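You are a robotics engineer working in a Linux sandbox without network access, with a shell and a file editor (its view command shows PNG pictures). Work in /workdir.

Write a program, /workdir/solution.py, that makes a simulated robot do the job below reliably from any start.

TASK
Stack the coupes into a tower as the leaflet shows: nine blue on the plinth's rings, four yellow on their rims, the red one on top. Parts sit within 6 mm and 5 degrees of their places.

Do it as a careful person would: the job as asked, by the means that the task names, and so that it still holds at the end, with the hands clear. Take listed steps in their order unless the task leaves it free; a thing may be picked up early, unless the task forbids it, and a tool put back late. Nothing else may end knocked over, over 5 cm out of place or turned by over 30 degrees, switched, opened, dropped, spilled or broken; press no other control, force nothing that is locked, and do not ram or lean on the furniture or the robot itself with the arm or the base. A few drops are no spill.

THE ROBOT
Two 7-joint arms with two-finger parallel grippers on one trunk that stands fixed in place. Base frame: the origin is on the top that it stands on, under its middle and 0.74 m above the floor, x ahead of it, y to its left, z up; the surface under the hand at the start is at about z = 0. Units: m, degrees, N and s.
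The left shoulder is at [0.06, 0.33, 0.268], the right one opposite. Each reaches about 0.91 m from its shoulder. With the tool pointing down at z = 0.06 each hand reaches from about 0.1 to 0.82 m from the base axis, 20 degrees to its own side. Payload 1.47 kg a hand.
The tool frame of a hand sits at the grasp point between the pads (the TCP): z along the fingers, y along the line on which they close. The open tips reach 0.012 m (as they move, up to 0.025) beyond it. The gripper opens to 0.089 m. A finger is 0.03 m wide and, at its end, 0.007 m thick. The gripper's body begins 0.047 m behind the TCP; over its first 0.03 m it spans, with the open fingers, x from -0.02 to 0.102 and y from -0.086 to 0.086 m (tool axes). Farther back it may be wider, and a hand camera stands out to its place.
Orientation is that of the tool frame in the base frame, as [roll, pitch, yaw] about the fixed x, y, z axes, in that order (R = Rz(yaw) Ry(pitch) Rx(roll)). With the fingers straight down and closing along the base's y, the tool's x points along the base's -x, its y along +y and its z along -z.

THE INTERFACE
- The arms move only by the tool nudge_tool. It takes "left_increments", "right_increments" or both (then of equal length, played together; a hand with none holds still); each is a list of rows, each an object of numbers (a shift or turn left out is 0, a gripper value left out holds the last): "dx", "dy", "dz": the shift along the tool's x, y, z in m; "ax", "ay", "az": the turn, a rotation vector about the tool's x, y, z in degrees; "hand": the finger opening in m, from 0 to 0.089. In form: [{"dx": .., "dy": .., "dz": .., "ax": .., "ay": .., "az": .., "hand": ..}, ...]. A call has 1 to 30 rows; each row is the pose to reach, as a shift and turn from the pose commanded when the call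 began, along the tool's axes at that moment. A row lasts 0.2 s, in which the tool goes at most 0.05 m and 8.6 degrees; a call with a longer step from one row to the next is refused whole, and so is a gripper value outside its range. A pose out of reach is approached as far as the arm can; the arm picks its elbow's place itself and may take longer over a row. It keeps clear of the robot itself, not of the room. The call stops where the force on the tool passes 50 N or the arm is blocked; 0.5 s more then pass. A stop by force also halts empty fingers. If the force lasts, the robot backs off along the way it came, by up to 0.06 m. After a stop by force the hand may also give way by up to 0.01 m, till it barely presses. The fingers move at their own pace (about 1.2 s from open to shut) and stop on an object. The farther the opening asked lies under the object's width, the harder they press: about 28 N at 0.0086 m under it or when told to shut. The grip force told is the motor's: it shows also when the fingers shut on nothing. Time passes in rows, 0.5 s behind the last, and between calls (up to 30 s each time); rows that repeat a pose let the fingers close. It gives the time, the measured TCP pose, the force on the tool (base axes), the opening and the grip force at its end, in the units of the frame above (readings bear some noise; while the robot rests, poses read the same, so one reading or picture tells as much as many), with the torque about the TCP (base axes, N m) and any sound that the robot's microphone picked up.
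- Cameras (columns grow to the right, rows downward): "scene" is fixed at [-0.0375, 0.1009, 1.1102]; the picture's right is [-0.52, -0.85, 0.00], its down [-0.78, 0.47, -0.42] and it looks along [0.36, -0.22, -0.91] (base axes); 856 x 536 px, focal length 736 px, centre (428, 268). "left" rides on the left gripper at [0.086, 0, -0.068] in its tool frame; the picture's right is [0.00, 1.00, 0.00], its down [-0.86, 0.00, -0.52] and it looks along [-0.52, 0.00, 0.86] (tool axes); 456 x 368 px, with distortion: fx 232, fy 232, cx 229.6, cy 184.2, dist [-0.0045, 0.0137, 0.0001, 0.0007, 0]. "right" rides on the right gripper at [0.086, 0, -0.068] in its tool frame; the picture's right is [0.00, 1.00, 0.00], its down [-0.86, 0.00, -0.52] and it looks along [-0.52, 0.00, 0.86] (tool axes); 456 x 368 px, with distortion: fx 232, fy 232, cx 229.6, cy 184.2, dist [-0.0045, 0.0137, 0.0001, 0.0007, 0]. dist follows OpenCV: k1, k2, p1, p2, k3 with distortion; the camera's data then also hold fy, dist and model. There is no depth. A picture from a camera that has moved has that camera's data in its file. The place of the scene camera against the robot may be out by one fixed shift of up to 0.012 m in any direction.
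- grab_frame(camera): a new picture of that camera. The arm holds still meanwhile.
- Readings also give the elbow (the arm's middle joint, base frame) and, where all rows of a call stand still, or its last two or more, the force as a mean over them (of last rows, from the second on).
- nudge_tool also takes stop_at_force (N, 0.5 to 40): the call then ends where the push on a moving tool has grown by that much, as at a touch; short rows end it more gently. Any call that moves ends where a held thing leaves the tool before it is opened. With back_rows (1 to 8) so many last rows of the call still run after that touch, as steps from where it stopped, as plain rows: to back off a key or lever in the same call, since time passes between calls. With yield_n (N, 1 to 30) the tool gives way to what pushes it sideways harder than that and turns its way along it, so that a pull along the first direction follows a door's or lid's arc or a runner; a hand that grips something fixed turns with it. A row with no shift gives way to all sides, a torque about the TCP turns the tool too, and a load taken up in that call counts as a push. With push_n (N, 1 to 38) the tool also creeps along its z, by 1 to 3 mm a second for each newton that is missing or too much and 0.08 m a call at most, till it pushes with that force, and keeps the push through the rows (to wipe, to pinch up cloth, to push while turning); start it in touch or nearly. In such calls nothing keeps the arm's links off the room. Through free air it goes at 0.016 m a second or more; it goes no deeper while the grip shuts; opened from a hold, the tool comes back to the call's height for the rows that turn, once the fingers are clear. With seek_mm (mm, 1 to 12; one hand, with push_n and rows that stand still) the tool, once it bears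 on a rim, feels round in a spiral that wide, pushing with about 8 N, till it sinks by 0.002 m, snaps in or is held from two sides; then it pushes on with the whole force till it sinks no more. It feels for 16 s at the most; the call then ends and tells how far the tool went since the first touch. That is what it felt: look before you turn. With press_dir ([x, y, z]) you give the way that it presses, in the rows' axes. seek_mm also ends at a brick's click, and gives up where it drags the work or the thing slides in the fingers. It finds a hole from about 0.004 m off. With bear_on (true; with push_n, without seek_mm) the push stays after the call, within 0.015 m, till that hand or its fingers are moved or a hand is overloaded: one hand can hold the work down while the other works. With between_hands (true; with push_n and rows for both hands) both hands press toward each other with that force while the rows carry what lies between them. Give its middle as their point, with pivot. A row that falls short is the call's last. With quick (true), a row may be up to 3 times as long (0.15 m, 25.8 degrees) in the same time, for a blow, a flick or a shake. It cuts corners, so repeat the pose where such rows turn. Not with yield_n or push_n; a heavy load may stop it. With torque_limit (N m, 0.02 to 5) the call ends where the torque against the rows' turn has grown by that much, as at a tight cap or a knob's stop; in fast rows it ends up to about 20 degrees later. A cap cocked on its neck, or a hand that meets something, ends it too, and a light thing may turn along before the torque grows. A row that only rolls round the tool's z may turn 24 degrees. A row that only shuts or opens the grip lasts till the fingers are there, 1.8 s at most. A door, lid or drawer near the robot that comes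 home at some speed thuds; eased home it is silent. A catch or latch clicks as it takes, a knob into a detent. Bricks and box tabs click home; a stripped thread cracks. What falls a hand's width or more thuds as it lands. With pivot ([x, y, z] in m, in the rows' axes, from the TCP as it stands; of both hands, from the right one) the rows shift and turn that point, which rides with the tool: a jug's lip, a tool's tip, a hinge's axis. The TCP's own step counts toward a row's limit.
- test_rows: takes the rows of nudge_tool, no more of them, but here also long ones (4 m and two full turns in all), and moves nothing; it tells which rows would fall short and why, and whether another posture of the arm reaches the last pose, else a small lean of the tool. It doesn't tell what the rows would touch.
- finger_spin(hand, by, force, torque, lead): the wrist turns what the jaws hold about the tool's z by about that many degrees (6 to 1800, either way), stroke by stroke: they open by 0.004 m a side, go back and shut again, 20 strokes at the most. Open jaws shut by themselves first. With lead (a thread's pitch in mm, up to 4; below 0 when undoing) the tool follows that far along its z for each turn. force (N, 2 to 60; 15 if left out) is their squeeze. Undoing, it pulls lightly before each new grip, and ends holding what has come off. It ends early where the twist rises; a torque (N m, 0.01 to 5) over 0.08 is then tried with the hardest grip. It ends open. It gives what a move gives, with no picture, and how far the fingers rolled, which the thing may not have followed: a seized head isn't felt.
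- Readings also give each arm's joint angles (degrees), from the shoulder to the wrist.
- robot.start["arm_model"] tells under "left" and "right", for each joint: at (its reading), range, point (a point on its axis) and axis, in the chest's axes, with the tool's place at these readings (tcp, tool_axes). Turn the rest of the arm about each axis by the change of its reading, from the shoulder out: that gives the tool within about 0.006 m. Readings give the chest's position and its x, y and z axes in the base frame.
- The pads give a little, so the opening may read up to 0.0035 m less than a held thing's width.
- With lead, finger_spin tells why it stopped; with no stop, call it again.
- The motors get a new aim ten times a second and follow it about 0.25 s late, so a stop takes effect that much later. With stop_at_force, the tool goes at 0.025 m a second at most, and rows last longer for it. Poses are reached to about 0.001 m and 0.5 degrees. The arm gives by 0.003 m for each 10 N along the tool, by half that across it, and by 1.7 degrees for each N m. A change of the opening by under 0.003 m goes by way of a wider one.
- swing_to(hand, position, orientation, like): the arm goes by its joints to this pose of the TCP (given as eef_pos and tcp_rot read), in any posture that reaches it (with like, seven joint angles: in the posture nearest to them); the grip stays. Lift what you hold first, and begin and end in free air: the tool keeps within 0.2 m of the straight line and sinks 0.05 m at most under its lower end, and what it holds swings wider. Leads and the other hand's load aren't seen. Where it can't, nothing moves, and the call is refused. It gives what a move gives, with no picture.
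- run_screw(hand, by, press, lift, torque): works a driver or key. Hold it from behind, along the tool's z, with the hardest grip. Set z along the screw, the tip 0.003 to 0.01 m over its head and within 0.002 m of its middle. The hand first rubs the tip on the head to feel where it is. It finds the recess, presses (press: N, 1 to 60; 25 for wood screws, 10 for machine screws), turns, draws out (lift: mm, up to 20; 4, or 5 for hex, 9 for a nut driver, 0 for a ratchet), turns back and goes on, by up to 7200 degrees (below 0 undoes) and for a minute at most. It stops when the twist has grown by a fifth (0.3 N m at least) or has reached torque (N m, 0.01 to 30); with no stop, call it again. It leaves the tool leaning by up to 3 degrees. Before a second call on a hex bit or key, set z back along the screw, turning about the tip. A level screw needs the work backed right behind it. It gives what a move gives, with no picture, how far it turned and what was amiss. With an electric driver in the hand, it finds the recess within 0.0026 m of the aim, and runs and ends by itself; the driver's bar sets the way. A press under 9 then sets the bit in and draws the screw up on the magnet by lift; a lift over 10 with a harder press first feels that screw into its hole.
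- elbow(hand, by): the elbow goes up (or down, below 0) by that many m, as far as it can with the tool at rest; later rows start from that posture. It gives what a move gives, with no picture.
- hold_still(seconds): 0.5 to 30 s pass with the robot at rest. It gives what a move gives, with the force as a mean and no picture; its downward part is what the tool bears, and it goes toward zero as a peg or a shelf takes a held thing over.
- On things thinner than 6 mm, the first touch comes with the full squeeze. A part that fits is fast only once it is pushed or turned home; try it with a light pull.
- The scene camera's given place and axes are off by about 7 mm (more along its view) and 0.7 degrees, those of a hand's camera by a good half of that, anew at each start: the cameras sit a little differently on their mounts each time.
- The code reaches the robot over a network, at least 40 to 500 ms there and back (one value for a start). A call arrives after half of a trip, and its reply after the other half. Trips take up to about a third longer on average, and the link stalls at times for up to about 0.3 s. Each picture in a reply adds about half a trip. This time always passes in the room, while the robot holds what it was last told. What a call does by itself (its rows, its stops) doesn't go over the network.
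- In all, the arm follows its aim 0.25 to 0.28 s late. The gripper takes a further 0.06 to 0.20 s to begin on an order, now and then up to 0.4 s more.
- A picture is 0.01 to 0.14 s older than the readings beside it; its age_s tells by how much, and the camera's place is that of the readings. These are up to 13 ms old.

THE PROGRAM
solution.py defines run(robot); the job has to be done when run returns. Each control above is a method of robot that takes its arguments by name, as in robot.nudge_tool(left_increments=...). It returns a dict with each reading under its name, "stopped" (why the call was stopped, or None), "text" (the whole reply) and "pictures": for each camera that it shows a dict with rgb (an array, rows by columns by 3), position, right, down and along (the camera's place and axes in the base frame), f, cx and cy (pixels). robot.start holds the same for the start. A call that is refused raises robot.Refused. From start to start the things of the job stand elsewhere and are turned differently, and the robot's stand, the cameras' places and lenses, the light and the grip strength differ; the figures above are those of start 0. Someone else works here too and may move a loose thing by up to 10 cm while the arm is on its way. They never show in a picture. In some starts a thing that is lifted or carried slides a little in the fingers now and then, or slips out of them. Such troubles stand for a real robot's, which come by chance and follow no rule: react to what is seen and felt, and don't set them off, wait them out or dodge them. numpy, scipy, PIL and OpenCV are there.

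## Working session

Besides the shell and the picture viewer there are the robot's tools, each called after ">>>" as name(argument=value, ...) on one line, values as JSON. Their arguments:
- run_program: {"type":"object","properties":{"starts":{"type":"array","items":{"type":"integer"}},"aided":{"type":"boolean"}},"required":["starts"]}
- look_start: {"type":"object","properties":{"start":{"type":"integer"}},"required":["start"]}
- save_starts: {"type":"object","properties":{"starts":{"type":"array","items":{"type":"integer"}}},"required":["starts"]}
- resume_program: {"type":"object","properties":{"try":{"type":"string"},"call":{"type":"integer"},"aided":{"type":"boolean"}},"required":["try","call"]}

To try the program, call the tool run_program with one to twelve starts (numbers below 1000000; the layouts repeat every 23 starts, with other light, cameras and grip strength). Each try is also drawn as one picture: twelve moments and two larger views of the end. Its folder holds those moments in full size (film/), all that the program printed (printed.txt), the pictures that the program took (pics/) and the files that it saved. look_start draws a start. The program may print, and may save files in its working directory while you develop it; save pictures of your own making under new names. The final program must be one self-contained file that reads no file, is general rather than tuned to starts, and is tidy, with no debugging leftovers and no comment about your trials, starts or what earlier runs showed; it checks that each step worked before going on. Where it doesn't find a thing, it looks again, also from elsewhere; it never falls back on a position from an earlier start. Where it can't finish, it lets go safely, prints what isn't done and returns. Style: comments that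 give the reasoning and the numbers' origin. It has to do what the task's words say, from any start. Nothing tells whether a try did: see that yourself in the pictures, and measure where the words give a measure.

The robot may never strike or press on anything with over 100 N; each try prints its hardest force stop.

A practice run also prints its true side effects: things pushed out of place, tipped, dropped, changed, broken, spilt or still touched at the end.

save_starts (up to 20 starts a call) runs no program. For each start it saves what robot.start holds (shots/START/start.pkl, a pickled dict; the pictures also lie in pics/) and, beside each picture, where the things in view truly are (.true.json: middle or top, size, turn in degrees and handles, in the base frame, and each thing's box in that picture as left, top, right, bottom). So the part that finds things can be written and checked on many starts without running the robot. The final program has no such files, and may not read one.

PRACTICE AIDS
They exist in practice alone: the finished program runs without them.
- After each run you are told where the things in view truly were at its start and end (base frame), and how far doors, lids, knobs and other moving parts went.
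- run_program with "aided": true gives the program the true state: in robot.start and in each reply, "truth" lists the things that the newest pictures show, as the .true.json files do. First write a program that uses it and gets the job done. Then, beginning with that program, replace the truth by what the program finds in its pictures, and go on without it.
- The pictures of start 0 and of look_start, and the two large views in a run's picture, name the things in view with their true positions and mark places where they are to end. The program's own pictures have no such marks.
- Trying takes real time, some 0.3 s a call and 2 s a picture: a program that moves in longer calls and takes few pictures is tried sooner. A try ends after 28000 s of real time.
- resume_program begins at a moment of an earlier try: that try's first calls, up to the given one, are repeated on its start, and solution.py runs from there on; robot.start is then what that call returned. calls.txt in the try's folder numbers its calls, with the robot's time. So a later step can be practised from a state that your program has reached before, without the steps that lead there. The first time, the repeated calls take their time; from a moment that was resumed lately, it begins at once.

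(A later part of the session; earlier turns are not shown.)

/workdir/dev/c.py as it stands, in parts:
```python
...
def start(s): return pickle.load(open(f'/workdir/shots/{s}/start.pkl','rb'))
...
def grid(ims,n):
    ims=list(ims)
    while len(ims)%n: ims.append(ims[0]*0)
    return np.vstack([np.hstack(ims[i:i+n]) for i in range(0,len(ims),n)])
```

```bash
cd /workdir/dev; sed -n 330,641p p4_job.py; cat dbg.py
```

```text
        scene.plinth = self.find_plinth(views)

        def take(fresh):
            views.extend(fresh)
            sightings.extend((view, plinth) for view in fresh if (plinth := plinth_in(view)) is not None)
            scene.note_room(views)

        for height, arm in product((0.22, 0.27), self.arms):
            if sum(view.camera == arm.side for view, _ in sightings) < 2:
                self.pilot.find_homes()
                take(self.circle_plinth(arm, height))
        if not sightings:
            raise Trouble("the plinth's rings were not seen well enough")
        # With both arms parked, the scene camera sees the plinth and the table round it.
        self.park_all()
        take([scene.look()])
        plinth, mounts, error = calibrate(sightings)
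        # Views that belong together fit to about 0.2 mm.
        if error > 0.6:
            raise Trouble("the views of the plinth's rings don't agree")
        scene.plinth = plinth
        scene.mounts.update(mounts)
        for view in views:
            view.remount(scene.mounts[view.camera])
        scene.note_room(views)
        self.pilot.find_homes()
        for view in views:
            scene.note_coupes(view)
        self.planner = Planner(self.arms, scene, self.pilot)
        dbg(f"plinth at {scene.plinth.round(4)}, rings fit to {error:.2f} mm; leaflet at {scene.leaflet.round(3)}; middle {scene.walls.mean():.3f}", {c: (m * (1000, 1000, 1000, 57, 57, 57)).round(1).tolist() for c, m in mounts.items()})  #D

    def look_at(self, place, twists, count):
        """So many views of a place, as far as they can be had, from the sides that the twists give."""
        z = max([0.25] + [coupe.sole[2] + HEIGHT + 0.085 for coupe in self.scene.tower() if np.linalg.norm(coupe.sole[:2] - place) < 0.3])
        arms = sorted(self.arms, key=lambda arm: (arm.reach(place) < 0.1, arm.reach(place) + 0.1 * (arm in self.pilot.at_home)))
        views = []
        for arm, twist in product(arms, twists):
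            yaw = arm.bearing(place) + twist
            # The camera looks back under the hand, so the hand goes beyond the place.
            if len(views) < count and any(self.pilot.go(arm, np.array([*(place + beyond * unit(yaw)), z, 180, 0, yaw]))
                                          for beyond in (0.08, 0.16, 0.24, 0.0)):
                views.append(self.scene.look(arm))
        return views

    def search(self):
        """Look for the missing coupes: where they went missing, wherever their colour shows, and all over the table."""
        scene, views, visited = self.scene, [], []
        lookouts = [(arm, (x, scene.walls.mean() + aside * arm.outward), twist) for arm in self.arms
                    for x, aside, twist in ((0.38, 0.42, 0), (0.45, 0.28, -130 * arm.outward), (0.30, 0.08, 0), (0.48, 0.05, 0),
                                            (0.24, 0.48, 0), (0.54, 0.40, 0), (0.2, 0.0, 90 * arm.outward))]
        lookouts.sort(key=lambda lookout: lookout[0] in self.pilot.at_home)
        hints, fresh = scene.leads[:2], [scene.look()]
        while scene.missing():
            for view in fresh:
                scene.note_coupes(view)
            # The scene camera is too coarse, and too often behind an arm, to tell an attitude.
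            views += [view for view in fresh if view.camera != "scene"]
            if len(views) > 1 and fresh:
                scene.note_strays(views[-4:])
            hints += [hint for view in fresh for hint in scene.hints(view)]
            hints = [hint for hint in hints if all(np.linalg.norm(hint - place) > 0.1 for place in visited)]
            if not scene.missing():
                break
            if hints and len(visited) < 8:
                dbg("  hint", hints[0].round(3), scene.missing())  #D
                visited.append(hints[0])
                fresh = self.look_at(hints[0], (-50, 50, 0, -110, 110), 2)
            elif lookouts:
                arm, place, twist = lookouts.pop(0)
                fresh = [scene.look(arm)] if self.pilot.go(arm, arm.pose_at((*place, 0.34), twist)) else []
            else:
                break
        scene.leads, self.unfound = [], len(scene.missing())
        dbg("searched; missing", scene.missing(), len(scene.loose))  #D

    def inspect(self):
        """Look at the tower from all round; if something is amiss, look again once that is sorted out."""
        views = self.look_at(self.scene.plinth[:2], (-120, -40, 40, 120), 4) if self.scene.tower() else []
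        self.in_doubt = not self.scene.note_tower(views)

    # ------------------------------------------------------------ handling a coupe

    def fetch(self, move):
        """Go to a coupe, take a last look, and grip it; returns the way on to its place."""
        arm, scene, coupe = move.arm, self.scene, move.coupe
        if not self.pilot.go(arm, over(move.pick)):
            raise Trouble(f"the {arm.side} hand has no way to the {coupe.colour} coupe")
        # Any coupe may have been moved while the arm was on its way.
        view = scene.look(arm)
        seen, share = scene.resting(view, coupe, reaches=(0.014, 0.008, 0.004, 0.002))
        scene.lose(coupe)
        if share >= 0.5:
            scene.loose.append(seen)
        for each in scene.look(), view:
            scene.note_coupes(each)
        if share < 0.5:
            raise Trouble(f"the {coupe.colour} coupe is not where it was seen")
        scene.loose = [other for other in scene.loose if np.linalg.norm(other.along(0.04) - seen.along(0.04)) > 0.04] + [seen]
        if len(scene.missing()) > self.unfound:
            raise Trouble("another coupe is not where it was seen")
        yaw = move.pick[5] + wrap(heading(seen.axis) - heading(coupe.axis)) * coupe.lying
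        move = move._replace(coupe=seen, pick=self.planner.grip(seen, move.pick[4], yaw))
        ways = self.planner.ways(move, parked=False)
        if not ways:
            raise Trouble(f"the {coupe.colour} coupe can't be got as planned")
        self.pilot.follow(arm, ways[0].steps)
        scene.lose(seen)
        if arm.feel_to(move.pick, force=4):
            raise Trouble("the fingers met something on their way down")
        gap = arm.set_gap(SHUT)
        dbg("pick", arm.side, coupe.colour, seen.sole.round(4), "moved", ((seen.sole - coupe.sole) * 1000).round(1), round(share, 2), "gap", gap, arm.read("grip_force"), "twist", round(arm.twist(move.pick)), "pitch", move.pick[4])  #D
        if not arm.holding or abs(gap - 2 * BOWL_RADIUS) > 0.006:
            raise Trouble("the fingers did not close on a bowl")
        arm.held = seen
        return ways[1]

    def measure_held(self, arm, view, rests_at=None):
        """Update the held coupe's pose from a view; returns whether its outline was found.

        Between the pads it can slide and swing, but hardly go sideways.
        """
        guess, across = arm.held, axes_of(arm.pose).apply([0, 1.0, 0])
        if rests_at is not None:
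            guess.sole[2] = rests_at
        swing = guess.axes.apply(across, inverse=True)[:2]
        freedom = np.array([(*np.cross(across, (0, 0, 0.005)), 0, 0), (*across * 0.002, 0, 0),
                            (0, 0, 0.005 if rests_at is None else 0.0003, 0, 0),
                            (0, 0, 0, *swing * 6), (0, 0, 0, -swing[1] * 0.5, swing[0] * 0.5)])
        view, best = self.scene.apart(view, guess), (guess, 0.0)
        for slid, swung in ((0, 0), (-2.5, 0), (2, 0), (0, -2), (0, 2), (0, -4), (0, 4)):
            coupe, share = fit_coupe([view], guess.moved(slid * freedom[2] + swung * freedom[3]), freedom,
                                     reaches=(0.009, 0.005, 0.003, 0.002))
            # A bowl alone fits at any tilt, so a swing needs more of the outline to be believed.
            share -= 0.3 * (coupe.axis @ guess.axis < np.cos(np.radians(6)))
            if share > best[1] and np.linalg.norm(coupe.along(GRIP_HEIGHT) - guess.along(GRIP_HEIGHT)) < 0.024:
                best = (coupe, share)
            if best[1] > 0.7:
                break
        dbg("  held", ((best[0].sole - guess.sole) * 1000).round(1), "tilt %.1f" % best[0].tilt, round(best[1], 2), "gap", arm.read("finger_gap"))  #D
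        if best[1] > 0.4:
            arm.held = best[0]
        return best[1] > 0.4

    def lower(self, arm, sole):
        """Lower the held coupe till it touches down on a sole's place."""
        goal = set_down(arm.pose, arm.held, sole)
        touched = arm.feel_to(raised(goal, 0.005), force=3) or arm.feel_to(raised(goal, -0.006), force=2, fine=0.011)
        dbg("  down", touched, ((arm.held.sole - sole) * 1000).round(1))  #D
        if not touched or arm.held.sole[2] - sole[2] > 0.008:
            raise Trouble("the coupe did not touch down where it should")

    def look_ahead(self, move):
        """From the entry: measure the coupe in the hand, and make sure that its place is as it was."""
        arm, scene = move.arm, self.scene
        view = scene.look(arm)
        self.measure_held(arm, view)
        scene.note_coupes(view)
        if move.slot and not scene.tower():
            plinth, agreeing = follow_plinth(view.without(bodies(scene.held())), scene.plinth)
            dbg("  plinth", agreeing, ((plinth - scene.plinth) * (1000, 1000, 1, 1000)).round(1))  #D
            if agreeing < 20 or np.linalg.norm(plinth[:2] - scene.plinth[:2]) > 0.003:
                self.planner = None
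                raise Trouble("the plinth is not where it was")

    def deliver(self, move, way):
        """Carry the held coupe to its place, set it down by touch, let go and look at it."""
        arm, scene, sole = move.arm, self.scene, move.sole
        self.pilot.follow(arm, way.steps[:-1])
        if arm.feel_to(way.steps[-1], force=3):
            raise Trouble("the coupe met something on its way down")
        self.look_ahead(move)
        goal = set_down(arm.pose, arm.held, sole)
        near = shifted(goal, (*(arm.pose - move.put)[:2] / 5, 0.009))
        if not self.pilot.passable(arm, [near, goal]):
            dbg("  impassable", arm.pose.round(3), goal.round(3), move.put.round(3), *Scout.why)  #D
            raise Trouble("there is no room for the coupe as it is held now")
        if arm.feel_to(near, force=3):
            raise Trouble("the coupe met something on its way in")
        self.lower(arm, sole)
        for _ in range(2 if move.slot else 0):
            if (not self.measure_held(arm, scene.look(arm), rests_at=sole[2])
                    or (np.linalg.norm((arm.held.sole - sole)[:2]) < CLOSE_ENOUGH / 2 and arm.held.tilt < 3)):
                break
            arm.move(raised(arm.pose, 0.005), raised(set_down(arm.pose, arm.held, sole), 0.008))
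            self.lower(arm, sole)
        coupe = Coupe(move.coupe.colour, sole, arm.held.axes if arm.held.tilt > 45 else Rotation.identity())
        arm.let_go()
        scene.leads.insert(0, sole[:2])
        arm.move(backed(arm.pose, arm.pose[2] + 0.045), step=0.025)
        seen, share = scene.resting(scene.look(arm), coupe)
        dbg(f"{move.slot}: off by {((seen.sole - sole) * 1000).round(1)} mm", round(share, 2), arm.side, arm.reading["t"], sole.round(4))  #D
        if share < 0.4:
            raise Trouble("the coupe is not where it was let go")
        if move.slot and np.linalg.norm(seen.sole - sole) < CLOSE_ENOUGH:
            move.slot.coupe, self.impasses = seen, 0
            # Each level gets a look before anything is built on it.
            self.in_doubt |= all(gap.level != move.slot.level for gap in scene.gaps())
        else:
            scene.loose.append(seen)
            self.planner.spots_used.append(sole)

    def carry_out(self, move):
        arm, failed = move.arm, self.planner.failed[move.arm]
        try:
            if arm.load:
                self.pilot.make_way_for(arm)
                ways = self.planner.ways(move, parked=False)
                if not ways:
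                    raise Trouble("there is no way to set the coupe down")
            self.deliver(move, ways[1] if arm.load else self.fetch(move))
        except self.mishaps:
            # The next try must differ, unless the coupe just slipped out.
            if arm.holding or not arm.load:
                failed.append(move.put if arm.load else move.pick)
            raise

    # ------------------------------------------------------------ the whole

    def park_all(self):
        # One arm may have to wait till the other is out of its way.
        for arm in self.arms * 2:
            self.pilot.park(arm)

    def recover(self):
        """After trouble: get the hands clear, and find out what they hold."""
        # A coupe that has fallen rolls for up to three seconds.
        reading = self.robot.hold_still(seconds=3)
        for arm in self.arms:
            arm.settle(reading, arm.pose)
            if arm.load and arm.holding:
                arm.move(raised(arm.pose, 0.015))
                self.measure_held(arm, self.scene.look(arm))
                continue
            if arm.load:
                self.scene.leads.insert(0, arm.pose[:2])
            if arm.load or arm.read("finger_gap") < OPEN - 0.005:
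                arm.let_go()
            if arm.pose[2] < LOW + hand_depth(arm.pose) - 0.01:
                arm.move(over(arm.pose), step=0.025)
        # What fell, or was met, may have upset the tower.
        self.in_doubt |= len(self.scene.missing()) > self.unfound

    def loosen(self):
        """No move was found: change what may stand in the way; returns whether anything is left to try."""
        self.impasses += 1
        blockers = [slot for slot in self.scene.slots if slot.coupe
                    and (self.planner.littered() or any(self.planner.precedes(gap, slot) for gap in self.scene.gaps()))]
        dbg("IMPASSE", self.impasses, [(c.colour, c.sole.round(3), round(c.tilt)) for c in self.scene.loose], [str(s) for s in self.planner.next_slots()], self.scene.missing())  #D
        if self.impasses > 1 and blockers and not self.scene.missing():
            # The fingers don't fit into a hole in the tower, or round a coupe that lies against
            # it. So the tower comes down, from where it ended, till they do.
            self.scene.vacate(max(blockers, key=lambda slot: (slot.level, slot.cell @ self.planner.front)))
        elif self.impasses > 2:
            return False
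        self.planner.forget()
        self.unfound = 0
        self.park_all()
        return True

    def step(self):
        """Do what is most urgent; returns whether there is more to do."""
        scene = self.scene
        self.unfound = min(self.unfound, len(scene.missing()))
        if not self.planner:
            self.survey()
        elif len(scene.missing()) > self.unfound and not scene.held():
            self.search()
        elif self.in_doubt and not scene.held():
            self.inspect()
        elif not scene.gaps():
            return False
        elif move := self.planner.choose():
            self.carry_out(move)
        else:
            return self.loosen()
        return True

    def finish(self):
        """Set down what is still in a hand, right where it is, and take the hands away."""
        for arm in self.arms:
            if arm.load:
                with suppress(*self.mishaps):
                    arm.feel_to(raised(arm.pose, -arm.held.shell()[:, 2].min() - 0.005), force=2)
                with suppress(*self.mishaps):
                    arm.let_go()
                    arm.move(backed(arm.pose, arm.pose[2] + 0.06), step=0.025)
        with suppress(*self.mishaps):
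            self.park_all()

    def build(self):
        # Fourteen coupes take some 20 steps, and a mishap 3 to 5 more.
        in_a_row = 0
        for _ in range(90):
            try:
                if in_a_row:
                    self.recover()
                if not self.step():
                    break
                in_a_row = 0
            except self.mishaps as trouble:
                print(f"Trouble: {trouble}.")
                dbg("TROUBLE", trouble, *(arm.pose.round(3) for arm in self.arms if arm not in self.pilot.at_home), "" if isinstance(trouble, Trouble) else __import__("traceback").format_exc())  #D
                in_a_row += 1
                if in_a_row > 7:
                    break
        self.finish()
        gaps = self.scene.gaps()
        print("Not done: " + ", ".join(map(str, gaps)) + "." if gaps else "The tower stands.")


def run(robot):
    Job(robot).build()


class Recorder:
    def __init__(self, robot):
        self._robot, self.start, self.Refused, self.log = robot, robot.start, robot.Refused, [("start", {}, robot.start)]

    def __getattr__(self, name):
        def call(**kwargs):
            try:
                reply = getattr(self._robot, name)(**kwargs)
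            except self.Refused as refusal:
                self.log.append((name, kwargs, {"refused": str(refusal)}))
                raise
            self.log.append((name, kwargs, reply))
            return reply
        return call

    def save(self):
        import pickle
        def slim(reply):
            reply = dict(reply)
            if reply.get("pictures"):
                reply["pictures"] = {c: {k: v for k, v in p.items() if k != "rgb"} for c, p in reply["pictures"].items()}
            return reply
        pickle.dump([(n, k, slim(r)) for n, k, r in self.log], open("log.pkl", "wb"))


np.set_printoptions(suppress=True, linewidth=200)
RECORDER = None


def dbg(*words):
    print("[%d]" % (len(RECORDER.log) - 1 if RECORDER else 0), *words, file=OUT, flush=True)


def run(robot):
    global RECORDER, OUT
    OUT = None if type(robot).__name__ == "Mock" else open("dbg.txt", "w")
    RECORDER = Recorder(robot)
    try:
        Job(RECORDER).build()
    finally:
        RECORDER.save()

Scout.why = ()
```

```bash
cd /workdir/runs/019_start185; head -70 dbg.txt; ls pics | head -40; cat printed.txt | head -10
```

```text
[0] room: leaflet [ 0.53  -0.228  0.   ] walls [-0.812  0.428] 0.63
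[0] cal scene 84 [ 0.2666 -0.1442 -4.5745  0.022 ]
[0] cal left 104 [ 0.3105 -0.1582 -6.0017  0.0178]
[0] cal right 0 [ 0.65  -0.186 29.     0.012]
[3] cal left 44 [ 0.2612 -0.088  -6.0714  0.0172]
[4] cal scene 86 [ 0.2666 -0.1442 -4.5877  0.022 ]
[7] cal right 175 [ 0.2525 -0.1587 -5.4185  0.0205]
[7] home left [  0.36   0.28   0.36 180.     0.   -10.  ] [ 10.   -34.09   0.   125.88   0.    88.21  -0.01]
[7] home right [  0.24  -0.64   0.36 180.     0.   -60.  ] [ 24.24 -51.61 -50.   114.12 -37.84 101.89  38.64]
[20] cal left 215 [ 0.2508 -0.153  -6.0517  0.0178]
[20] cal left 201 [ 0.2557 -0.1537 -6.0201  0.0177]
[20] cal left 206 [ 0.256  -0.1481 -6.0034  0.0179]
[20] room: leaflet [ 0.522 -0.22   3.   ] walls [-0.812  0.428] 0.63
[20] home left [  0.36   0.28   0.36 180.     0.   -10.  ] [ 10.   -34.09   0.   125.88   0.    88.21  -0.01]
[20] home right [  0.24  -0.64   0.36 180.     0.   -60.  ] [ 24.24 -51.61 -50.   114.12 -37.84 101.89  38.64]
[37] cal right 210 [ 0.2584 -0.15   -5.3863  0.0202]
[37] cal right 216 [ 0.2551 -0.1574 -5.3738  0.0214]
[37] cal right 213 [ 0.2487 -0.1532 -5.3543  0.0218]
[37] room: leaflet [ 0.522 -0.22   0.   ] walls [-0.812  0.428] 0.63
[44] cal scene 80 [ 0.2666 -0.1442 -4.5917  0.022 ]
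[44] room: leaflet [ 0.53 -0.22  0.  ] walls [-0.812  0.4  ] 0.54
[44] room: leaflet [ 0.522 -0.22   3.   ] walls [-0.828  0.4  ] 0.52
[44] home left [  0.4    0.21   0.36 180.     0.   -20.  ] [ 20.   -22.54   0.   117.42   0.    85.13  -0.01]
[44] home right [  0.24  -0.64   0.36 180.     0.   -60.  ] [ 24.24 -51.61 -50.   114.12 -37.84 101.89  38.64]
[44]   new blue [0.341 0.049 0.   ] scene 0.6
[44]   new blue [0.361 0.155 0.   ] scene 0.55
[44]   new blue [ 0.466 -0.042  0.   ] scene 0.62
[44]   new blue [ 0.468 -0.705  0.   ] scene 0.62
[44]   new blue [ 0.276 -0.384  0.   ] scene 0.74
[44]   new blue [ 0.436 -0.502  0.   ] scene 0.83
[44]   new blue [ 0.566 -0.562  0.   ] scene 0.84
[44]   new yellow [ 0.346 -0.473  0.   ] scene 0.83
[44]   new red [ 0.468 -0.147  0.   ] scene 0.69
[44]   shifted blue [ 0.443 -0.031  0.   ] left 1.0
[44]   shifted blue [0.323 0.059 0.   ] left 1.0
[44]   shifted blue [0.345 0.161 0.   ] left 0.99
[44]   new yellow [0.595 0.109 0.   ] left 0.97
[44]   shifted red [ 0.444 -0.134  0.   ] left 1.0
[44]   new blue [ 0.157 -0.487  0.   ] right 0.97
[44]   shifted yellow [ 0.322 -0.451  0.   ] right 0.87
[44]   new yellow [ 0.265 -0.603  0.   ] right 0.97
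[44]   shifted blue [ 0.253 -0.359  0.   ] left 0.97
[44]   new yellow [0.181 0.046 0.   ] left 0.97
[44]   gone yellow [0.595 0.109 0.   ] scene
[44]   shifted blue [0.341 0.049 0.   ] scene 0.64
[44]   shifted blue [0.361 0.155 0.   ] scene 0.55
[44]   shifted blue [ 0.466 -0.042  0.   ] scene 0.67
[44]   shifted blue [ 0.276 -0.384  0.   ] scene 0.75
[44]   shifted yellow [ 0.346 -0.473  0.   ] scene 0.84
[44]   shifted red [ 0.468 -0.147  0.   ] scene 0.69
[44] front [1. 1.] [47.1 30.4 15.9 15.3] 
 [[ 0.3  0.9  0.9  0.9  0.9  0.9  0.9  0.9  0.9  0.3  0.9  0.9  0.9  0.2]
 [20.   1.7  1.   1.8  1.2  0.9  1.1  0.9  0.9  0.6  0.9  0.9  0.9  0.2]]
[44] plinth at [ 0.2534 -0.1515 -5.8531  0.012 ], rings fit to 0.23 mm; leaflet at [ 0.522 -0.22   3.   ]; middle -0.214 {'left': [1.4, -2.2, 6.7, 0.4, -0.1, 0.3], 'right': [-2.5, -5.9, 7.2, -0.2, 0.6, -0.4]}
[45]   hint [0.595 0.109] ['blue', 'yellow']
[45]   DETOUR left 4 False
[55]   shifted blue [ 0.443 -0.031  0.   ] left 0.97
[55]   shifted blue [0.345 0.162 0.   ] left 0.74
[55]   shifted blue [0.324 0.06  0.   ] left 0.94
[55]   new yellow [0.595 0.109 0.   ] left 1.0
[55]   hint [0.168 0.141] ['blue']
[55]   DETOUR left 5 False
[64]   new blue [0.153 0.181 0.   ] left 1.0
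[64] searched; missing [] 14
[73]   gone yellow [0.594 0.11  0.   ] scene
[73]   shifted blue [0.341 0.049 0.   ] scene 0.64
[73]   shifted blue [0.361 0.155 0.   ] scene 0.57
[73]   shifted blue [ 0.466 -0.041  0.   ] scene 0.69
[73]   shifted blue [ 0.254 -0.361  0.   ] right 0.96
[73] TROUBLE another coupe is not where it was seen [  0.166  -0.517   0.139 179.96   20.04  -73.387] 
000_left.json
000_left.png
000_right.json
000_right.png
000_scene.json
000_scene.png
004_left.json
004_left.png
005_scene.json
005_scene.png
009_right.json
009_right.png
018_left.json
018_left.png
021_left.json
021_left.png
025_left.json
025_left.png
037_right.json
037_right.png
040_right.json
040_right.png
047_right.json
047_right.png
056_scene.json
056_scene.png
057_scene.json
057_scene.png
066_left.json
066_left.png
069_left.json
069_left.png
077_left.json
077_left.png
080_left.json
080_left.png
090_right.json
090_right.png
091_scene.json
091_scene.png
Trouble: another coupe is not where it was seen.
Trouble: another coupe is not where it was seen.
Trouble: another coupe is not where it was seen.
Trouble: another coupe is not where it was seen.
Trouble: another coupe is not where it was seen.
Trouble: another coupe is not where it was seen.
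Trouble: another coupe is not where it was seen.
Trouble: another coupe is not where it was seen.
Trouble: another coupe is not where it was seen.
Trouble: another coupe is not where it was seen.
```

```bash
cd /workdir/dev; cat views.py lg.py state.py c.py; mkdir -p v6; cp p*_*.py mock.py v6/; ls /workdir/shots | head -80 | tr '\n' ' '
```

```text
"""Calibrated views of a logged run: [(call, view, reading, truth)]."""
import sys, types, glob, os
sys.dont_write_bytecode = True
sys.path.insert(0, '/workdir')
import numpy as np, cv2, lg, solution as S
S.OUT = None; S.dbg = lambda *a: None
def files(run): return sorted(glob.glob(f'/workdir/runs/{run}/pics/*.png'), key=lambda f: int(os.path.basename(f).split('_')[0]))[3:]
def rgb(run, i, cam): return cv2.imread(f'/workdir/runs/{run}/pics/000_{cam}.png' if i is None else files(run)[i])[..., ::-1].copy()
class Run:
    def __init__(self, run):
        self.run, self.L = run, lg.load(run); L = self.L
        st = dict(L[0][2]); st['pictures'] = {c: dict(p, rgb=rgb(run, None, c)) for c, p in st['pictures'].items()}
        rob = types.SimpleNamespace(start=st); self.arms = [S.Arm(rob, s) for s in ('left', 'right')]
        self.scene = S.Scene(rob, self.arms); self.calls = [i for i, x in enumerate(L) if x[0] == 'grab_frame']
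        assert len(files(run)) == len(self.calls), (len(files(run)), len(self.calls))
        vs = [self.view(i) for i in self.calls if L[i][1]['camera'] != 'scene' and i < 45][:6] + [self.view(i) for i in self.calls[:10] if L[i][1]['camera'] == 'scene'][-1:]
        self.counts = [S.follow_plinth(v, S.search_plinth(v))[1] for v in vs]
        sight = [(v, p) for v in vs if (p := S.plinth_in(v)) is not None]
        self.scene.plinth, m, self.err = S.calibrate(sight); self.scene.mounts.update(m)
    def at(self, i):
        r = next(x[2] for x in self.L[:i + 1][::-1] if 'left_eef_pos' in x[2])
        for a in self.arms:
            a.reading = r; a.pose = a.pose_at(a.read('eef_pos'), a.outward * a.angles[6]); a.pose = a.measured()
    def view(self, i):
        self.at(i); cam = self.L[i][1]['camera']
        return self.scene.view({a.side: a for a in self.arms}.get(cam), {cam: dict(self.L[i][2]['pictures'][cam], rgb=rgb(self.run, self.calls.index(i), cam))})
    def truth(self, i): return [t for t in self.L[i][2].get('truth') or [] if t['name'].endswith('coupe')]
import sys, pickle, numpy as np
np.set_printoptions(suppress=True, linewidth=200)
def load(r): return pickle.load(open(f'/workdir/runs/{r}/log.pkl','rb'))
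if __name__=='__main__':
    L=load(sys.argv[1]); a,b=int(sys.argv[2]),int(sys.argv[3])
    for i,(n,k,r) in list(enumerate(L))[a:b+1]:
        s='left' if 'left_increments' in k or k.get('hand')=='left' or k.get('camera')=='left' else 'right'
        if n in('nudge_tool','swing_to'):
            print(i,n,s,len(k.get(s+'_increments',[])),'t',r.get('t'),np.round(r[s+'_eef_pos'],3),np.round(r[s+'_tcp_rot']),np.round(r[s+'_joint angles']),'gap',r[s+'_finger_gap'],'F',r[s+'_wrist_force'],(r['stopped'] or '')[:70])
        else: print(i,n,k.get('camera',''),r.get('text','')[:60] if n=='test_rows' else '')
"""Rebuild arms, scene and pilot at a call of a logged run, from the truth."""
import sys, types, re, os
sys.dont_write_bytecode = True
sys.path.insert(0, '/workdir')
import numpy as np, lg, solution as S
def state(run, call, plinth=None):
    L = lg.load(run); rob = types.SimpleNamespace(start=L[0][2]); arms = [S.Arm(rob, s) for s in ('left', 'right')]
    for n, k, r in L[1:call + 1]:
        if 'left_eef_pos' in r:
            for a in arms:
                a.reading = r; a.pose = a.pose_at(a.read('eef_pos'), a.outward * a.angles[6]); a.pose = a.measured()
    txt = open(f'/workdir/runs/{run}/' + ('dbg.txt' if os.path.exists(f'/workdir/runs/{run}/dbg.txt') else 'printed.txt')).read()
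    m = re.search(r'plinth at \[(.*?)\].*leaflet at \[(.*?)\]', txt)
    sc = object.__new__(S.Scene); sc.plinth, sc.leaflet = (np.array(g.split(), float) for g in m.groups()); sc.arms = arms
    m = re.search(r'middle (\S+)', txt); sc.middle, sc.doubt = float(m.group(1)) if m else sc.plinth[1], 0
    sc.slots = []; sc.loose = []
    for n, k, r in L[:call + 1][::-1][:1] + [x for x in L[:call + 1][::-1] if x[0] == 'grab_frame'][:3]:
        for t in r.get('truth') or []:
            if t['name'].endswith('coupe') and not any(np.linalg.norm(c.along(0.039) - t['centre']) < 0.03 for c in sc.loose):
                sc.loose.append(S.Coupe(t['name'].split()[0], np.subtract(t['centre'], (0, 0, 0.039))))
    pilot = S.Pilot(arms, sc); pilot.find_homes()
    return arms, sc, pilot
import pickle,glob,cv2,numpy as np,json
from scipy.optimize import least_squares
from scipy.spatial.transform import Rotation as Rot
def K(p): return np.array([[p['f'],0,p['cx']],[0,p.get('fy',p['f']),p['cy']],[0,0,1.]])
def D(p): return np.array(p.get('dist',np.zeros(5)),float)
def Rc(p): return np.array([p['right'],p['down'],p['along']],float)
def proj(p,X):
    q=(np.asarray(X,float)-p['position'])@Rc(p).T
    return cv2.projectPoints(q.reshape(-1,3),np.zeros(3),np.zeros(3),K(p),D(p))[0].reshape(-1,2)
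def rays(p,uv):
    n=cv2.undistortPoints(np.asarray(uv,float).reshape(-1,1,2),K(p),D(p)).reshape(-1,2)
    return np.c_[n,np.ones(len(n))]@Rc(p)
def onplane(p,uv,z):
    d=rays(p,uv); return p['position']+d*((z-p['position'][2])/d[:,2])[:,None]
def start(s): return pickle.load(open(f'/workdir/shots/{s}/start.pkl','rb'))
def truth(s):
    th={}
    for c in ('scene','left','right'):
        for t in json.load(open(f'/workdir/shots/{s}/pics/000_{c}.true.json'))['things']:
            th[(t['name'],tuple(t['centre']))]=t
    return list(th.values())
def grid(ims,n):
    ims=list(ims)
    while len(ims)%n: ims.append(ims[0]*0)
    return np.vstack([np.hstack(ims[i:i+n]) for i in range(0,len(ims),n)])
0 1 10 11 12 13 14 15 16 17 18 19 2 20 21 22 23 24 25 26 27 28 29 3 30 31 32 33 34 35 36 37 38 39 4 40 41 42 43 44 45 46 47 48 49 5 50 51 52 53 54 55 56 57 58 59 6 60 61 62 7 8 9 
```

View /workdir/runs/019_start185/pics/056_scene.png

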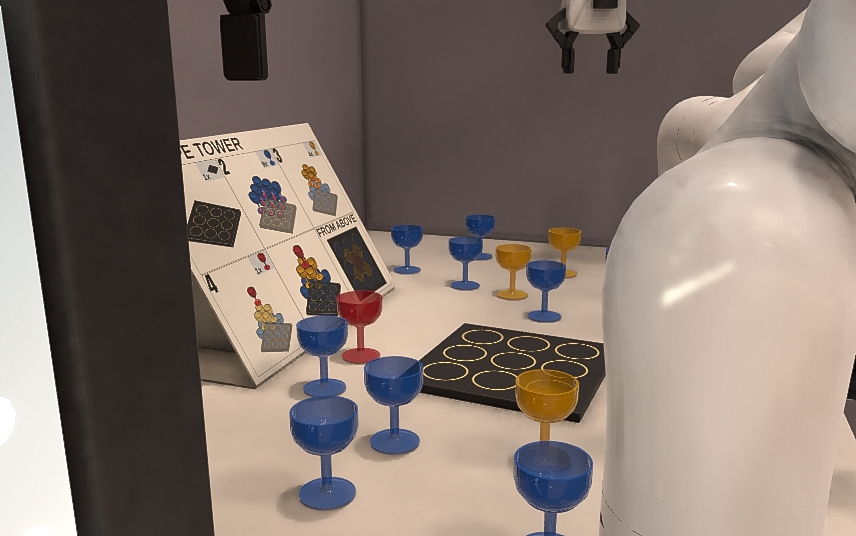

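```bash
cd /workdir/dev; cat > d5.py <<'E'
import c, numpy as np, cv2
ims=[]
for s in range(63):
    st=c.start(s); p=st['pictures']['scene']
    if p['along'][2]>-0.62:
        print(s, np.round(p['position'],2), np.round(p['along'],2), round(p['f']))
        im=cv2.resize(p['rgb'][...,::-1],(428,268)); cv2.putText(im,str(s),(5,25),0,0.8,(0,255,0),2); ims.append(im)
cv2.imwrite('z.png',c.grid(ims[:16],4))
E
python3 d5.py
```

```text
27 [-0.01  0.92  0.35] [ 0.44 -0.86 -0.25] 736
50 [0.05 0.89 0.52] [ 0.29 -0.84 -0.45] 727
61 [0.03 0.91 0.45] [ 0.35 -0.85 -0.39] 698
```

```bash
cd /workdir/dev; cat mock.py
```

```text
"""Kinematic stand-in for the robot, to test the planner's logic offline."""
import sys, copy, types, time, os
sys.dont_write_bytecode = True
sys.path.insert(0, os.environ.get('SOL', '/workdir'))
os.environ.setdefault('OMP_NUM_THREADS','1'); os.environ.setdefault('OPENBLAS_NUM_THREADS','1')
import numpy as np, cv2
cv2.setNumThreads(1)
import c as C
import solution as S
from scipy.spatial.transform import Rotation as Rot
COL = {'blue': (0.12, 0.30, 0.66), 'yellow': (0.80, 0.56, 0.10), 'red': (0.70, 0.10, 0.14)}
BALL = S.circles([(np.sqrt(1 - z * z), z) for z in np.linspace(-1, 1, 7)], 12)
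CAM = np.array([[0, 1, 0], [-0.857, 0, -0.515], [-0.515, 0, 0.857]])

CEN = [-.2,-.19,0,-.1,0,.1,.1,0,-.15,0,-.05,-.15,-.2,-.05,-.09,0,-.04,0,.1,-.1,.1,-.15,0]
import json
def layout(L):
    th = json.load(open('/workdir/dev/layouts.json')).get(str(L), [])
    for k in (L, L + 23, L + 46):
        if k < 63:
            for t in C.truth(k):
                if not any(t['name'] == o['name'] and np.linalg.norm(np.subtract(t['centre'], o['centre'])) < 0.03 for o in th): th.append(t)
    return th

class Mock:
    class Refused(Exception): pass
    def __init__(self, n, slips=(), moves=(), seed=0, jitter=0, knocks=(), shove=None):
        self.knocks, self.shove = dict(knocks), shove
        self.rng = np.random.default_rng(seed + n)
        st = C.start(n); th = layout(n % 23)
        self.st = st; self.t = 0; self.events = []; self.carries = 0; self.slips = dict(slips); self.moves = set(moves); self.pics = 0; self.tests = 0; self.swings = 0
        pl = [t for t in th if 'plinth' in t['name']][0]; lf = [t for t in th if t['name'] == 'leaflet'][0]
        self.plinth = np.array([*pl['centre'][:2], (pl['yaw'] + 45) % 90 - 45]); self.mid = CEN[n % 23]
        self.leaflet = np.array([lf['centre'][0] - 0.0985, lf['centre'][1], (lf['yaw'] + 45) % 90 - 45])
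        self.coupes = [S.Coupe(t['name'].split()[0], (*t['centre'][:2], 0)) for t in th if t['name'].endswith('coupe')]
        for col, cnt in S.COUNTS.items():
            have = [k for k in self.coupes if k.colour == col]
            for k in have[cnt:]: self.coupes.remove(k)
            for _ in range(cnt - len(have)): self.coupes.append(S.Coupe(col, self.free_place(np.array([0.3, self.mid]), 0.45)))
        for _ in range(jitter):
            for k in list(self.coupes):
                self.coupes.remove(k); self.coupes.append(S.Coupe(k.colour, self.free_place(k.sole[:2], 0.1)))
        self.start = st
        self.arms = {s: S.Arm(self, s) for s in ('left', 'right')}
        self.q = {s: a.angles for s, a in self.arms.items()}
        self.pose = {s: a.pose.copy() for s, a in self.arms.items()}
        self.gap = {s: 0.089 for s in self.arms}; self.held = {s: None for s in self.arms}; self.force = {s: 0 for s in self.arms}
        self.rays = {}; self.travel = 0
        self.start = dict(st, pictures={c: self.render(c) for c in ('scene', 'left', 'right')})
    def free_place(self, near, within):
        while True:
            p = near + self.rng.uniform(-within, within, 2)
            if (np.linalg.norm(p - near) < within and 0.02 < p[0] < self.leaflet[0] - 0.04 and abs(p[1] - self.mid) < 0.5
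                and min(np.linalg.norm(p - b) for b in ((.06, .33), (.06, -.33), (0, 0))) > 0.105
                and np.abs(S.turned(p - self.plinth[:2], -self.plinth[2])).max() > 0.15
                and all(np.linalg.norm(k.along(0.04)[:2] - p) > 0.083 for k in self.coupes)): return np.append(p, 0)
    def render(self, cam):
        self.pics += 1
        p = {k: v for k, v in self.st['pictures'][cam].items() if k != 'rgb'}
        h, w = self.st['pictures'][cam]['rgb'].shape[:2]
        if cam != 'scene':
            R = S.axes_of(self.pose[cam]); p['position'] = (self.pose[cam][:3] + R.apply([0.086, 0, -0.068])).tolist()
            p['right'], p['down'], p['along'] = R.apply(CAM / np.linalg.norm(CAM, axis=1, keepdims=True)).tolist()
        if cam not in self.rays:
            uv = np.stack(np.meshgrid(np.arange(w), np.arange(h)), -1).reshape(-1, 1, 2).astype(float)
            self.rays[cam] = S.at_height(cv2.undistortPoints(uv, C.K(p), C.D(p)).reshape(h, w, 2), 1).astype(np.float32)
        d = self.rays[cam] @ C.Rc(p).astype(np.float32); o = np.float32(p['position'])
        img = np.full((h, w, 3), 0.75, np.float32)
        t = -o[2] / np.minimum(d[..., 2], -1e-3); img[(np.abs(o[1] + t * d[..., 1] - self.mid) > 0.63) | (o[0] + t * d[..., 0] < -0.12)] = 0.35
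        t = (0.012 - o[2]) / np.minimum(d[..., 2], -1e-3); xy = S.turned(o[:2] + t[..., None] * d[..., :2] - self.plinth[:2], -self.plinth[2])
        on = np.abs(xy).max(-1) < 0.105
        rr = np.linalg.norm(xy[on] - np.clip(np.round(xy[on] / 0.062), -1, 1) * 0.062, axis=-1); px = t[on] / p['f']
        img[on] = 0.16 + np.clip((0.0008 - np.abs(rr - 0.0256)) / px + 0.5, 0, 1)[:, None] * np.float32((0.5, 0.45, 0.36))
        a = self.leaflet[2]; up = np.append(S.unit(a) * 0.5, 0.866); ac = np.append(S.unit(a + 90), 0); n = np.cross(up, ac); o0 = np.append(self.leaflet[:2], 0)
        t = ((o0 - o) @ n) / (d @ n + 1e-9); P = o + t[..., None] * d - o0
        row = np.floor(15.5 - P @ up / 0.02).astype(int); col = np.floor(10.5 - P @ ac / 0.02).astype(int)
        on = (t > 0) & (row >= 0) & (row < 15) & (col >= 0) & (col < 21)
        img[on] = np.array([[0.2 + 0.3 * '#+.'.index(m) for m in r] for r in S.LEAFLET])[row[on], col[on], None]
        v = types.SimpleNamespace(position=o, axes=C.Rc(p), focal=np.array([p['f'], p.get('fy', p['f'])]), centre=np.array([p['cx'], p['cy']]), dist=C.D(p))
        def paint(part, colour, alpha):
            if ((part - o) @ v.axes[2]).min() < 0.01: return
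            px = S.View.project(v, part); lo = np.clip(px.min(0).astype(int) - 2, 0, (w, h)); hi = np.clip(px.max(0).astype(int) + 3, 0, (w, h))
            if (hi - lo).min() < 2: return
            m = np.zeros(((hi[1] - lo[1]) * 4, (hi[0] - lo[0]) * 4), np.uint8)
            cv2.fillConvexPoly(m, cv2.convexHull(np.round(((px - lo + 0.5) * 4 - 0.5) * 4).astype(np.int32)), 255, shift=2)
            m = cv2.resize(m, tuple(hi - lo), interpolation=cv2.INTER_AREA)[..., None] / 255 * alpha
            sub = img[lo[1]:hi[1], lo[0]:hi[0]]; sub += m * (np.float32(colour) - sub)
        balls = [b for b in np.vstack([S.POLE] + [a.bulk(self.q[s])[:32 if s == cam else 36] for s, a in self.arms.items()]) if np.linalg.norm(b[:3] - o) > b[3] + 0.03]
        for k in sorted(self.coupes + balls, key=lambda k: -np.linalg.norm((k[:3] if isinstance(k, np.ndarray) else k.along(0.05)) - o)):
            if isinstance(k, np.ndarray):
                paint(k[:3] + BALL * min(k[3] - 0.006, 0.065), (0.55,) * 3, 1); continue
            bowl, foot, stem = k.parts(48)
            for part, al in ((foot, 0.9), (stem, 0.7), (bowl, 0.75)): paint(part, COL[k.colour], al)
        if cam != 'scene':
            for part in S.hand_corners(self.pose[cam], self.gap[cam])[:2]: paint(part, (0.08,) * 3, 1)
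            img[int(0.85 * h):] = 0.1
        img = cv2.GaussianBlur(img, (0, 0), 0.6) + self.rng.normal(0, 0.004, img.shape).astype(np.float32)
        p['rgb'] = np.clip(img * 255, 0, 255).astype(np.uint8); p['age_s'] = 0.05
        if os.environ.get('PICS'): cv2.imwrite('/tmp/mock_%03d_%s.png' % (self.pics, cam), p['rgb'][..., ::-1])
        return p
    def reply(self, stopped=None):
        r = {'t': round(self.t, 1), 'stopped': stopped, 'text': stopped or '', 'pictures': {}}
        for s in self.arms:
            r.update({s + '_eef_pos': (self.pose[s][:3] + self.rng.normal(0, 0.0002, 3)).tolist(), s + '_tcp_rot': S.wrap(self.pose[s][3:]).tolist(), s + '_joint angles': self.q[s].tolist(),
                      s + '_finger_gap': self.gap[s], s + '_grip_force': self.force[s], s + '_wrist_force': [0, 0, 0]})
        return r
    def grab_frame(self, camera): self.t += 0.15; return {'pictures': {camera: self.render(camera)}}
    def hold_still(self, seconds): self.t += seconds; return self.reply()
    def goals(self, side, rows):
        p0 = self.pose[side]; R0 = S.axes_of(p0); out = []; last = p0
        for r in rows:
            e = (R0 * Rot.from_rotvec([r.get(k, 0) for k in ('ax', 'ay', 'az')], degrees=True)).as_euler('xyz', degrees=True)
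            last = np.append(p0[:3] + R0.apply([r.get(k, 0) for k in ('dx', 'dy', 'dz')]), last[3:] + S.wrap(e - last[3:])); out.append(last)
        return out
    def selfhit(self, side, q, pose):
        if q is None or self.arms[side].slack(q) < 0: return 'joint'
        o = 'left' if side == 'right' else 'right'; mine = self.arms[side].bulk(q); his = self.arms[o].bulk(self.q[o])
        if S.between(mine[S.SWINGING], his) < 0 or S.clearance(pose, his) < -0.003: return 'other arm'
        if S.between(mine[S.SWINGING], S.POLE) < 0 or S.clearance(pose, S.POLE) < -0.003: return 'pole'
        if S.between(mine[S.WRIST], mine[S.TRUNK]) < 0 or S.clearance(pose, mine[S.TRUNK]) < -0.003: return 'own trunk'
    def test_rows(self, **k):
        self.tests += 1; self.t += 0.5
        side = 'left' if 'left_increments' in k else 'right'; rows = k[side + '_increments']; assert len(rows) <= 30
        q = self.q[side]; g = np.vstack([self.pose[side]] + self.goals(side, rows))
        if np.linalg.norm(np.diff(g[:, :3], axis=0), axis=1).sum() > 4: raise self.Refused('long')
        for pose in S.eased(g, 0.04):
            q = self.arms[side].solve(pose, q); why = self.selfhit(side, q, pose)
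            if why: return {'text': 'would fall short: %s at %s' % (why, pose.round(2))}
        return {'text': 'every row is in reach'}
    def swing_to(self, hand, position, orientation, like):
        self.t += 1.5; self.swings += 1; arm = self.arms[hand]; goal = S.continued(np.append(position, orientation), self.pose[hand])
        q = arm.solve(goal, np.array(like) + self.rng.normal(0, 0.7, 7))
        if q is None or self.selfhit(hand, q, goal): raise self.Refused('cannot')
        for a in np.linspace(self.q[hand], q, 9)[1:]:
            if (r := self.advance(hand, goal if (a == q).all() else S.continued(arm.pose_of(a), self.pose[hand]), a, None)): return r
        return self.reply()
    def support(self, k):
        z = 0.012 if np.abs(S.turned(k.sole[:2] - self.plinth[:2], -self.plinth[2])).max() < 0.105 else 0
        if k.lying: return 0.012 * (np.abs(S.turned(k.shell()[:, :2] - self.plinth[:2], -self.plinth[2])).max(1)[k.shell()[:, 2] < k.shell()[:, 2].min() + 0.008] < 0.105).any()
        return max([z] + [o.sole[2] + 0.078 for o in self.coupes if o is not k and o.tilt < 5 and np.linalg.norm(o.sole[:2] - k.sole[:2]) < 0.05 and o.sole[2] + 0.06 < k.sole[2]])
    def lay(self, k):
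        """Put it on its side somewhere near."""
        near = k.sole[:2].copy(); others = np.vstack([o.shell() for o in self.coupes if o is not k] + [S.leaflet_sheet(self.leaflet, 0.01)])
        for n in range(1000):
            p = near + self.rng.normal(0, 0.08 + n / 2000, 2)
            k.axes = Rot.from_euler('yz', [86.7, self.rng.uniform(-180, 180)], degrees=True); k.sole = np.append(p, 0.024) - 0.039 * k.axis * (1, 1, 0)
            ends = np.array([k.along(0), k.along(0.078)])[:, :2]; off = np.abs(S.turned(ends - self.plinth[:2], -self.plinth[2])).max(1) - 0.105
            if off.max() < -0.003: k.sole[2] += 0.012
            elif off.min() < 0.03: continue
            if (0.0 < p[0] < self.leaflet[0] - 0.03 and abs(p[1] - self.mid) < 0.56 and min(np.linalg.norm(p - b) for b in ((.06, .33), (.06, -.33), (0, 0))) > 0.105
                and k.clearance(others) > 0.002): return
    def note(self, what):
        if what[:30] not in [e[:30] for e in self.events[-2:]]: self.events.append(what); print('  MOCK EVENT', what)
    def knock(self, kind):
        on = [k for k in self.coupes if k.sole[2] > 0.005 and k.tilt < 5 and k not in self.held.values()]
        top = [k for k in on if not any(np.linalg.norm(o.sole[:2] - k.sole[:2]) < 0.05 and o.sole[2] > k.sole[2] + 0.05 for o in on)]
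        for _ in range(2 if kind == 'two' else 1):
            if not top: return
            k = top.pop(self.rng.integers(len(top))); print('  MOCK knock', kind, k.colour, k.sole.round(3))
            if kind == 'shift':
                for _ in range(50):
                    p = k.sole + np.append(S.unit(self.rng.uniform(0, 360)) * self.rng.uniform(0.007, 0.012), 0)
                    if all(np.linalg.norm(o.sole - p) > 0.0565 for o in on if o is not k): k.sole = p; break
            else: self.lay(k)
    def grip(self, side, want):
        pose = self.pose[side]; R = S.axes_of(pose); k = self.held[side]
        if k is not None and want > 0.056:
            self.held[side] = None; low = k.shell()[:, 2].min(); sup = self.support(k)
            if k.tilt < 15 and low - sup < 0.02: k.axes = Rot.identity(); k.sole[2] = sup
            elif abs(k.tilt - 90) < 12 and low - sup < 0.005: pass
            else: self.note('dropped %.3f tilt %.0f' % (low - sup, k.tilt)); self.lay(k)
        if self.held[side] is None:
            self.gap[side] = want; self.force[side] = 0
            for k in self.coupes:
                loc = R.apply(k.along(0.068) - pose[:3], inverse=True)
                if want < 0.056 and abs(k.axis @ R.apply([0, 1, 0])) < 0.2 and abs(loc[0]) < 0.016 and abs(loc[1]) < 0.014 and -0.016 < loc[2] < 0.024:
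                    k.sole = k.sole - R.apply([0, loc[1], 0]); self.held[side] = k; self.gap[side] = 0.0555; self.force[side] = 28; self.carries += 1; self.travel = 0
                    self.slip_at = self.rng.uniform(0.05, 0.5)
    def nudge_tool(self, stop_at_force=None, **k):
        side = 'left' if 'left_increments' in k else 'right'; rows = k[side + '_increments']; assert 0 < len(rows) <= 30
        arm = self.arms[side]; self.t += 0.7; goals = self.goals(side, rows)
        for a, b in zip([self.pose[side]] + goals, goals):
            if np.linalg.norm(a[:3] - b[:3]) > 0.0501 or np.degrees((S.axes_of(a).inv() * S.axes_of(b)).magnitude()) > 8.61: raise self.Refused('long row')
        if self.shove and self.held[side] is not None:
            self.plinth[:2] += self.shove; self.shove = None
            for k in list(self.coupes):
                if k is not self.held[side] and np.abs(S.turned(k.sole[:2] - self.plinth[:2], -self.plinth[2])).max() < 0.14:
                    self.coupes.remove(k); k.sole = self.free_place(k.sole[:2], 0.3); self.coupes.append(k)
        if self.carries in self.moves and self.held[side] is None and goals[-1][2] < 0.13 and not stop_at_force and len(rows) > 6:
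            k = sorted(self.coupes, key=lambda k: np.linalg.norm(k.sole[:2] - goals[-1][:2]))[self.rng.integers(3)]
            if k.sole[2] < 0.005:
                self.moves.discard(self.carries); self.coupes.remove(k); k.sole = self.free_place(k.sole[:2], 0.1); self.coupes.append(k); print('  MOCK moved', k.colour, k.sole.round(3))
        for row, goal in zip(rows, goals):
            self.t += 0.2
            if 'hand' in row: self.grip(side, row['hand'])
            n = int(np.linalg.norm(goal[:3] - self.pose[side][:3]) / (0.001 if stop_at_force else 0.02)) + 1
            for pose in np.linspace(self.pose[side], goal, n + 1)[1:]:
                if (r := self.advance(side, pose, arm.solve(pose, self.q[side]), stop_at_force)): return r
        return self.reply()
    def advance(self, side, pose, q, stop_at_force):
        arm = self.arms[side]; why = self.selfhit(side, q, pose) if not stop_at_force else None
        if why: self.note('fell short: ' + why + str(pose.round(2))); return self.reply()
        h = self.held[side]; others = [o.shell() for o in self.coupes if o is not h and np.linalg.norm(o.sole - pose[:3]) < 0.3]
        pts = np.vstack(others + [S.leaflet_sheet(self.leaflet, 0.02)])
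        hit = 'hand' if S.clearance(pose, pts, S.hand_boxes(self.gap[side])) <= 0 or S.hand_corners(pose, self.gap[side])[..., 2].min() < 0 else None
        if h is not None:
            new = S.carried(h, self.pose[side], pose); low = new.shell()[:, 2].min() - 0.002
            if low < self.support(h) - 0.0003 and pose[2] < self.pose[side][2] - 1e-4:
                if not stop_at_force: self.note('held rams support')
                return self.reply('touch')
            if new.clearance(pts) <= 0 and np.linalg.norm(new.shell()[::3, None] - pts, axis=-1).min() < 0.002: hit = 'held'
        if hit:
            self.note('%s hits something at %s guarded=%s' % (hit, pose.round(3), stop_at_force)); return self.reply('the force on the tool passed its limit')
        b = arm.bulk(q)[S.SWINGING]; room = np.minimum(0.64 + b[:, 1] - self.mid - b[:, 3], np.maximum(0.65 - b[:, 1] + self.mid, 0.22 - b[:, 0]) - b[:, 3]).min()
        if S.between(b, pts) < 0: self.note('arm hits things %s' % side)
        if room < 0 and self.t > 12: self.note('wall %s %.3f' % (side, room))
        if h is not None:
            h.sole, h.axes = new.sole, new.axes; self.travel += np.linalg.norm(pose[:3] - self.pose[side][:3])
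        self.pose[side], self.q[side] = pose, q
        if h is not None and self.carries in self.slips and self.travel > self.slip_at:
            kind = self.slips.pop(self.carries); print('  MOCK slip', kind, h.sole.round(3))
            if kind == 'slide':
                ax = h.axes.apply(S.axes_of(pose).apply([0, 1, 0]), inverse=True); m = h.moved([0, 0, self.rng.uniform(-0.016, 0.007), *(ax[:2] * self.rng.uniform(-3, 3))]); h.sole, h.axes = m.sole, m.axes
            else:
                self.held[side] = None; self.gap[side] = 0.04; self.force[side] = 0
                if kind == 'lie': self.lay(h)
                else:
                    self.coupes.remove(h); h.sole = self.free_place(h.sole[:2], 0.2); self.coupes.append(h); h.axes = Rot.identity()
                    if kind == 'flip': h.axes = Rot.from_euler('x', 180, degrees=True); h.sole[2] = 0.078
                if self.carries in self.knocks: self.knock(self.knocks.pop(self.carries))
                return self.reply('what the hand held has left it')
    def verdict(self):
        slots = [(0, c, 'blue') for c in S.RINGS] + [(1, c / 2, 'yellow') for c in S.RINGS if c.all()] + [(2, np.zeros(2), 'red')]
        errs = [min(np.linalg.norm(k.sole - S.at_height(S.on_plinth(self.plinth, c), 0.012 + 0.078 * l)) + (k.tilt > 5) for k in self.coupes if k.colour == col) for l, c, col in slots]
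        return '%s done=%d worst=%.1f carries=%d t=%d pics=%d tests=%d swings=%d events=%s' % ('OK ' if max(errs) < 0.006 and not self.events else 'BAD', sum(e < 0.006 for e in errs), max(errs) * 1000, self.carries, self.t, self.pics, self.tests, self.swings, self.events)

def one(n, **k):
    m = Mock(n, **k); t0 = time.time()
    S.Recorder.save = lambda self: None
    try: S.run(m)
    except Exception:
        import traceback; traceback.print_exc(file=sys.stdout); m.events.append('CRASH')
    print('RESULT', os.environ.get('TAG', ''), n, m.verdict(), 'cpu %d' % (time.time() - t0), flush=True)

def fuzz(seed):
    r = np.random.default_rng(seed); n = int(r.integers(63))
    slips = {int(c): str(r.choice(['lie', 'stand', 'flip', 'slide'], p=[.6, .1, .05, .25])) for c in r.integers(1, 20, r.integers(1, 5))}
    knocks = {c: str(r.choice(['shift', 'lie', 'two'])) for c in slips if r.random() < 0.25}
    k = dict(seed=seed, slips=slips, knocks=knocks, moves=[int(c) for c in r.integers(0, 15, r.integers(3))], jitter=int(r.random() < 0.5))
    if r.random() < 0.08: k['shove'] = tuple(r.uniform(-0.04, 0.04, 2).round(3).tolist())
    print('FUZZ', n, k); return n, k

if __name__ == '__main__':
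    if sys.argv[1][0] == 'f': n, k = fuzz(int(sys.argv[1][1:])); one(n, **k); sys.exit()
    k = eval(os.environ.get('OPT', '{}'))
    for n in sys.argv[1:]: one(int(n), **k)
```

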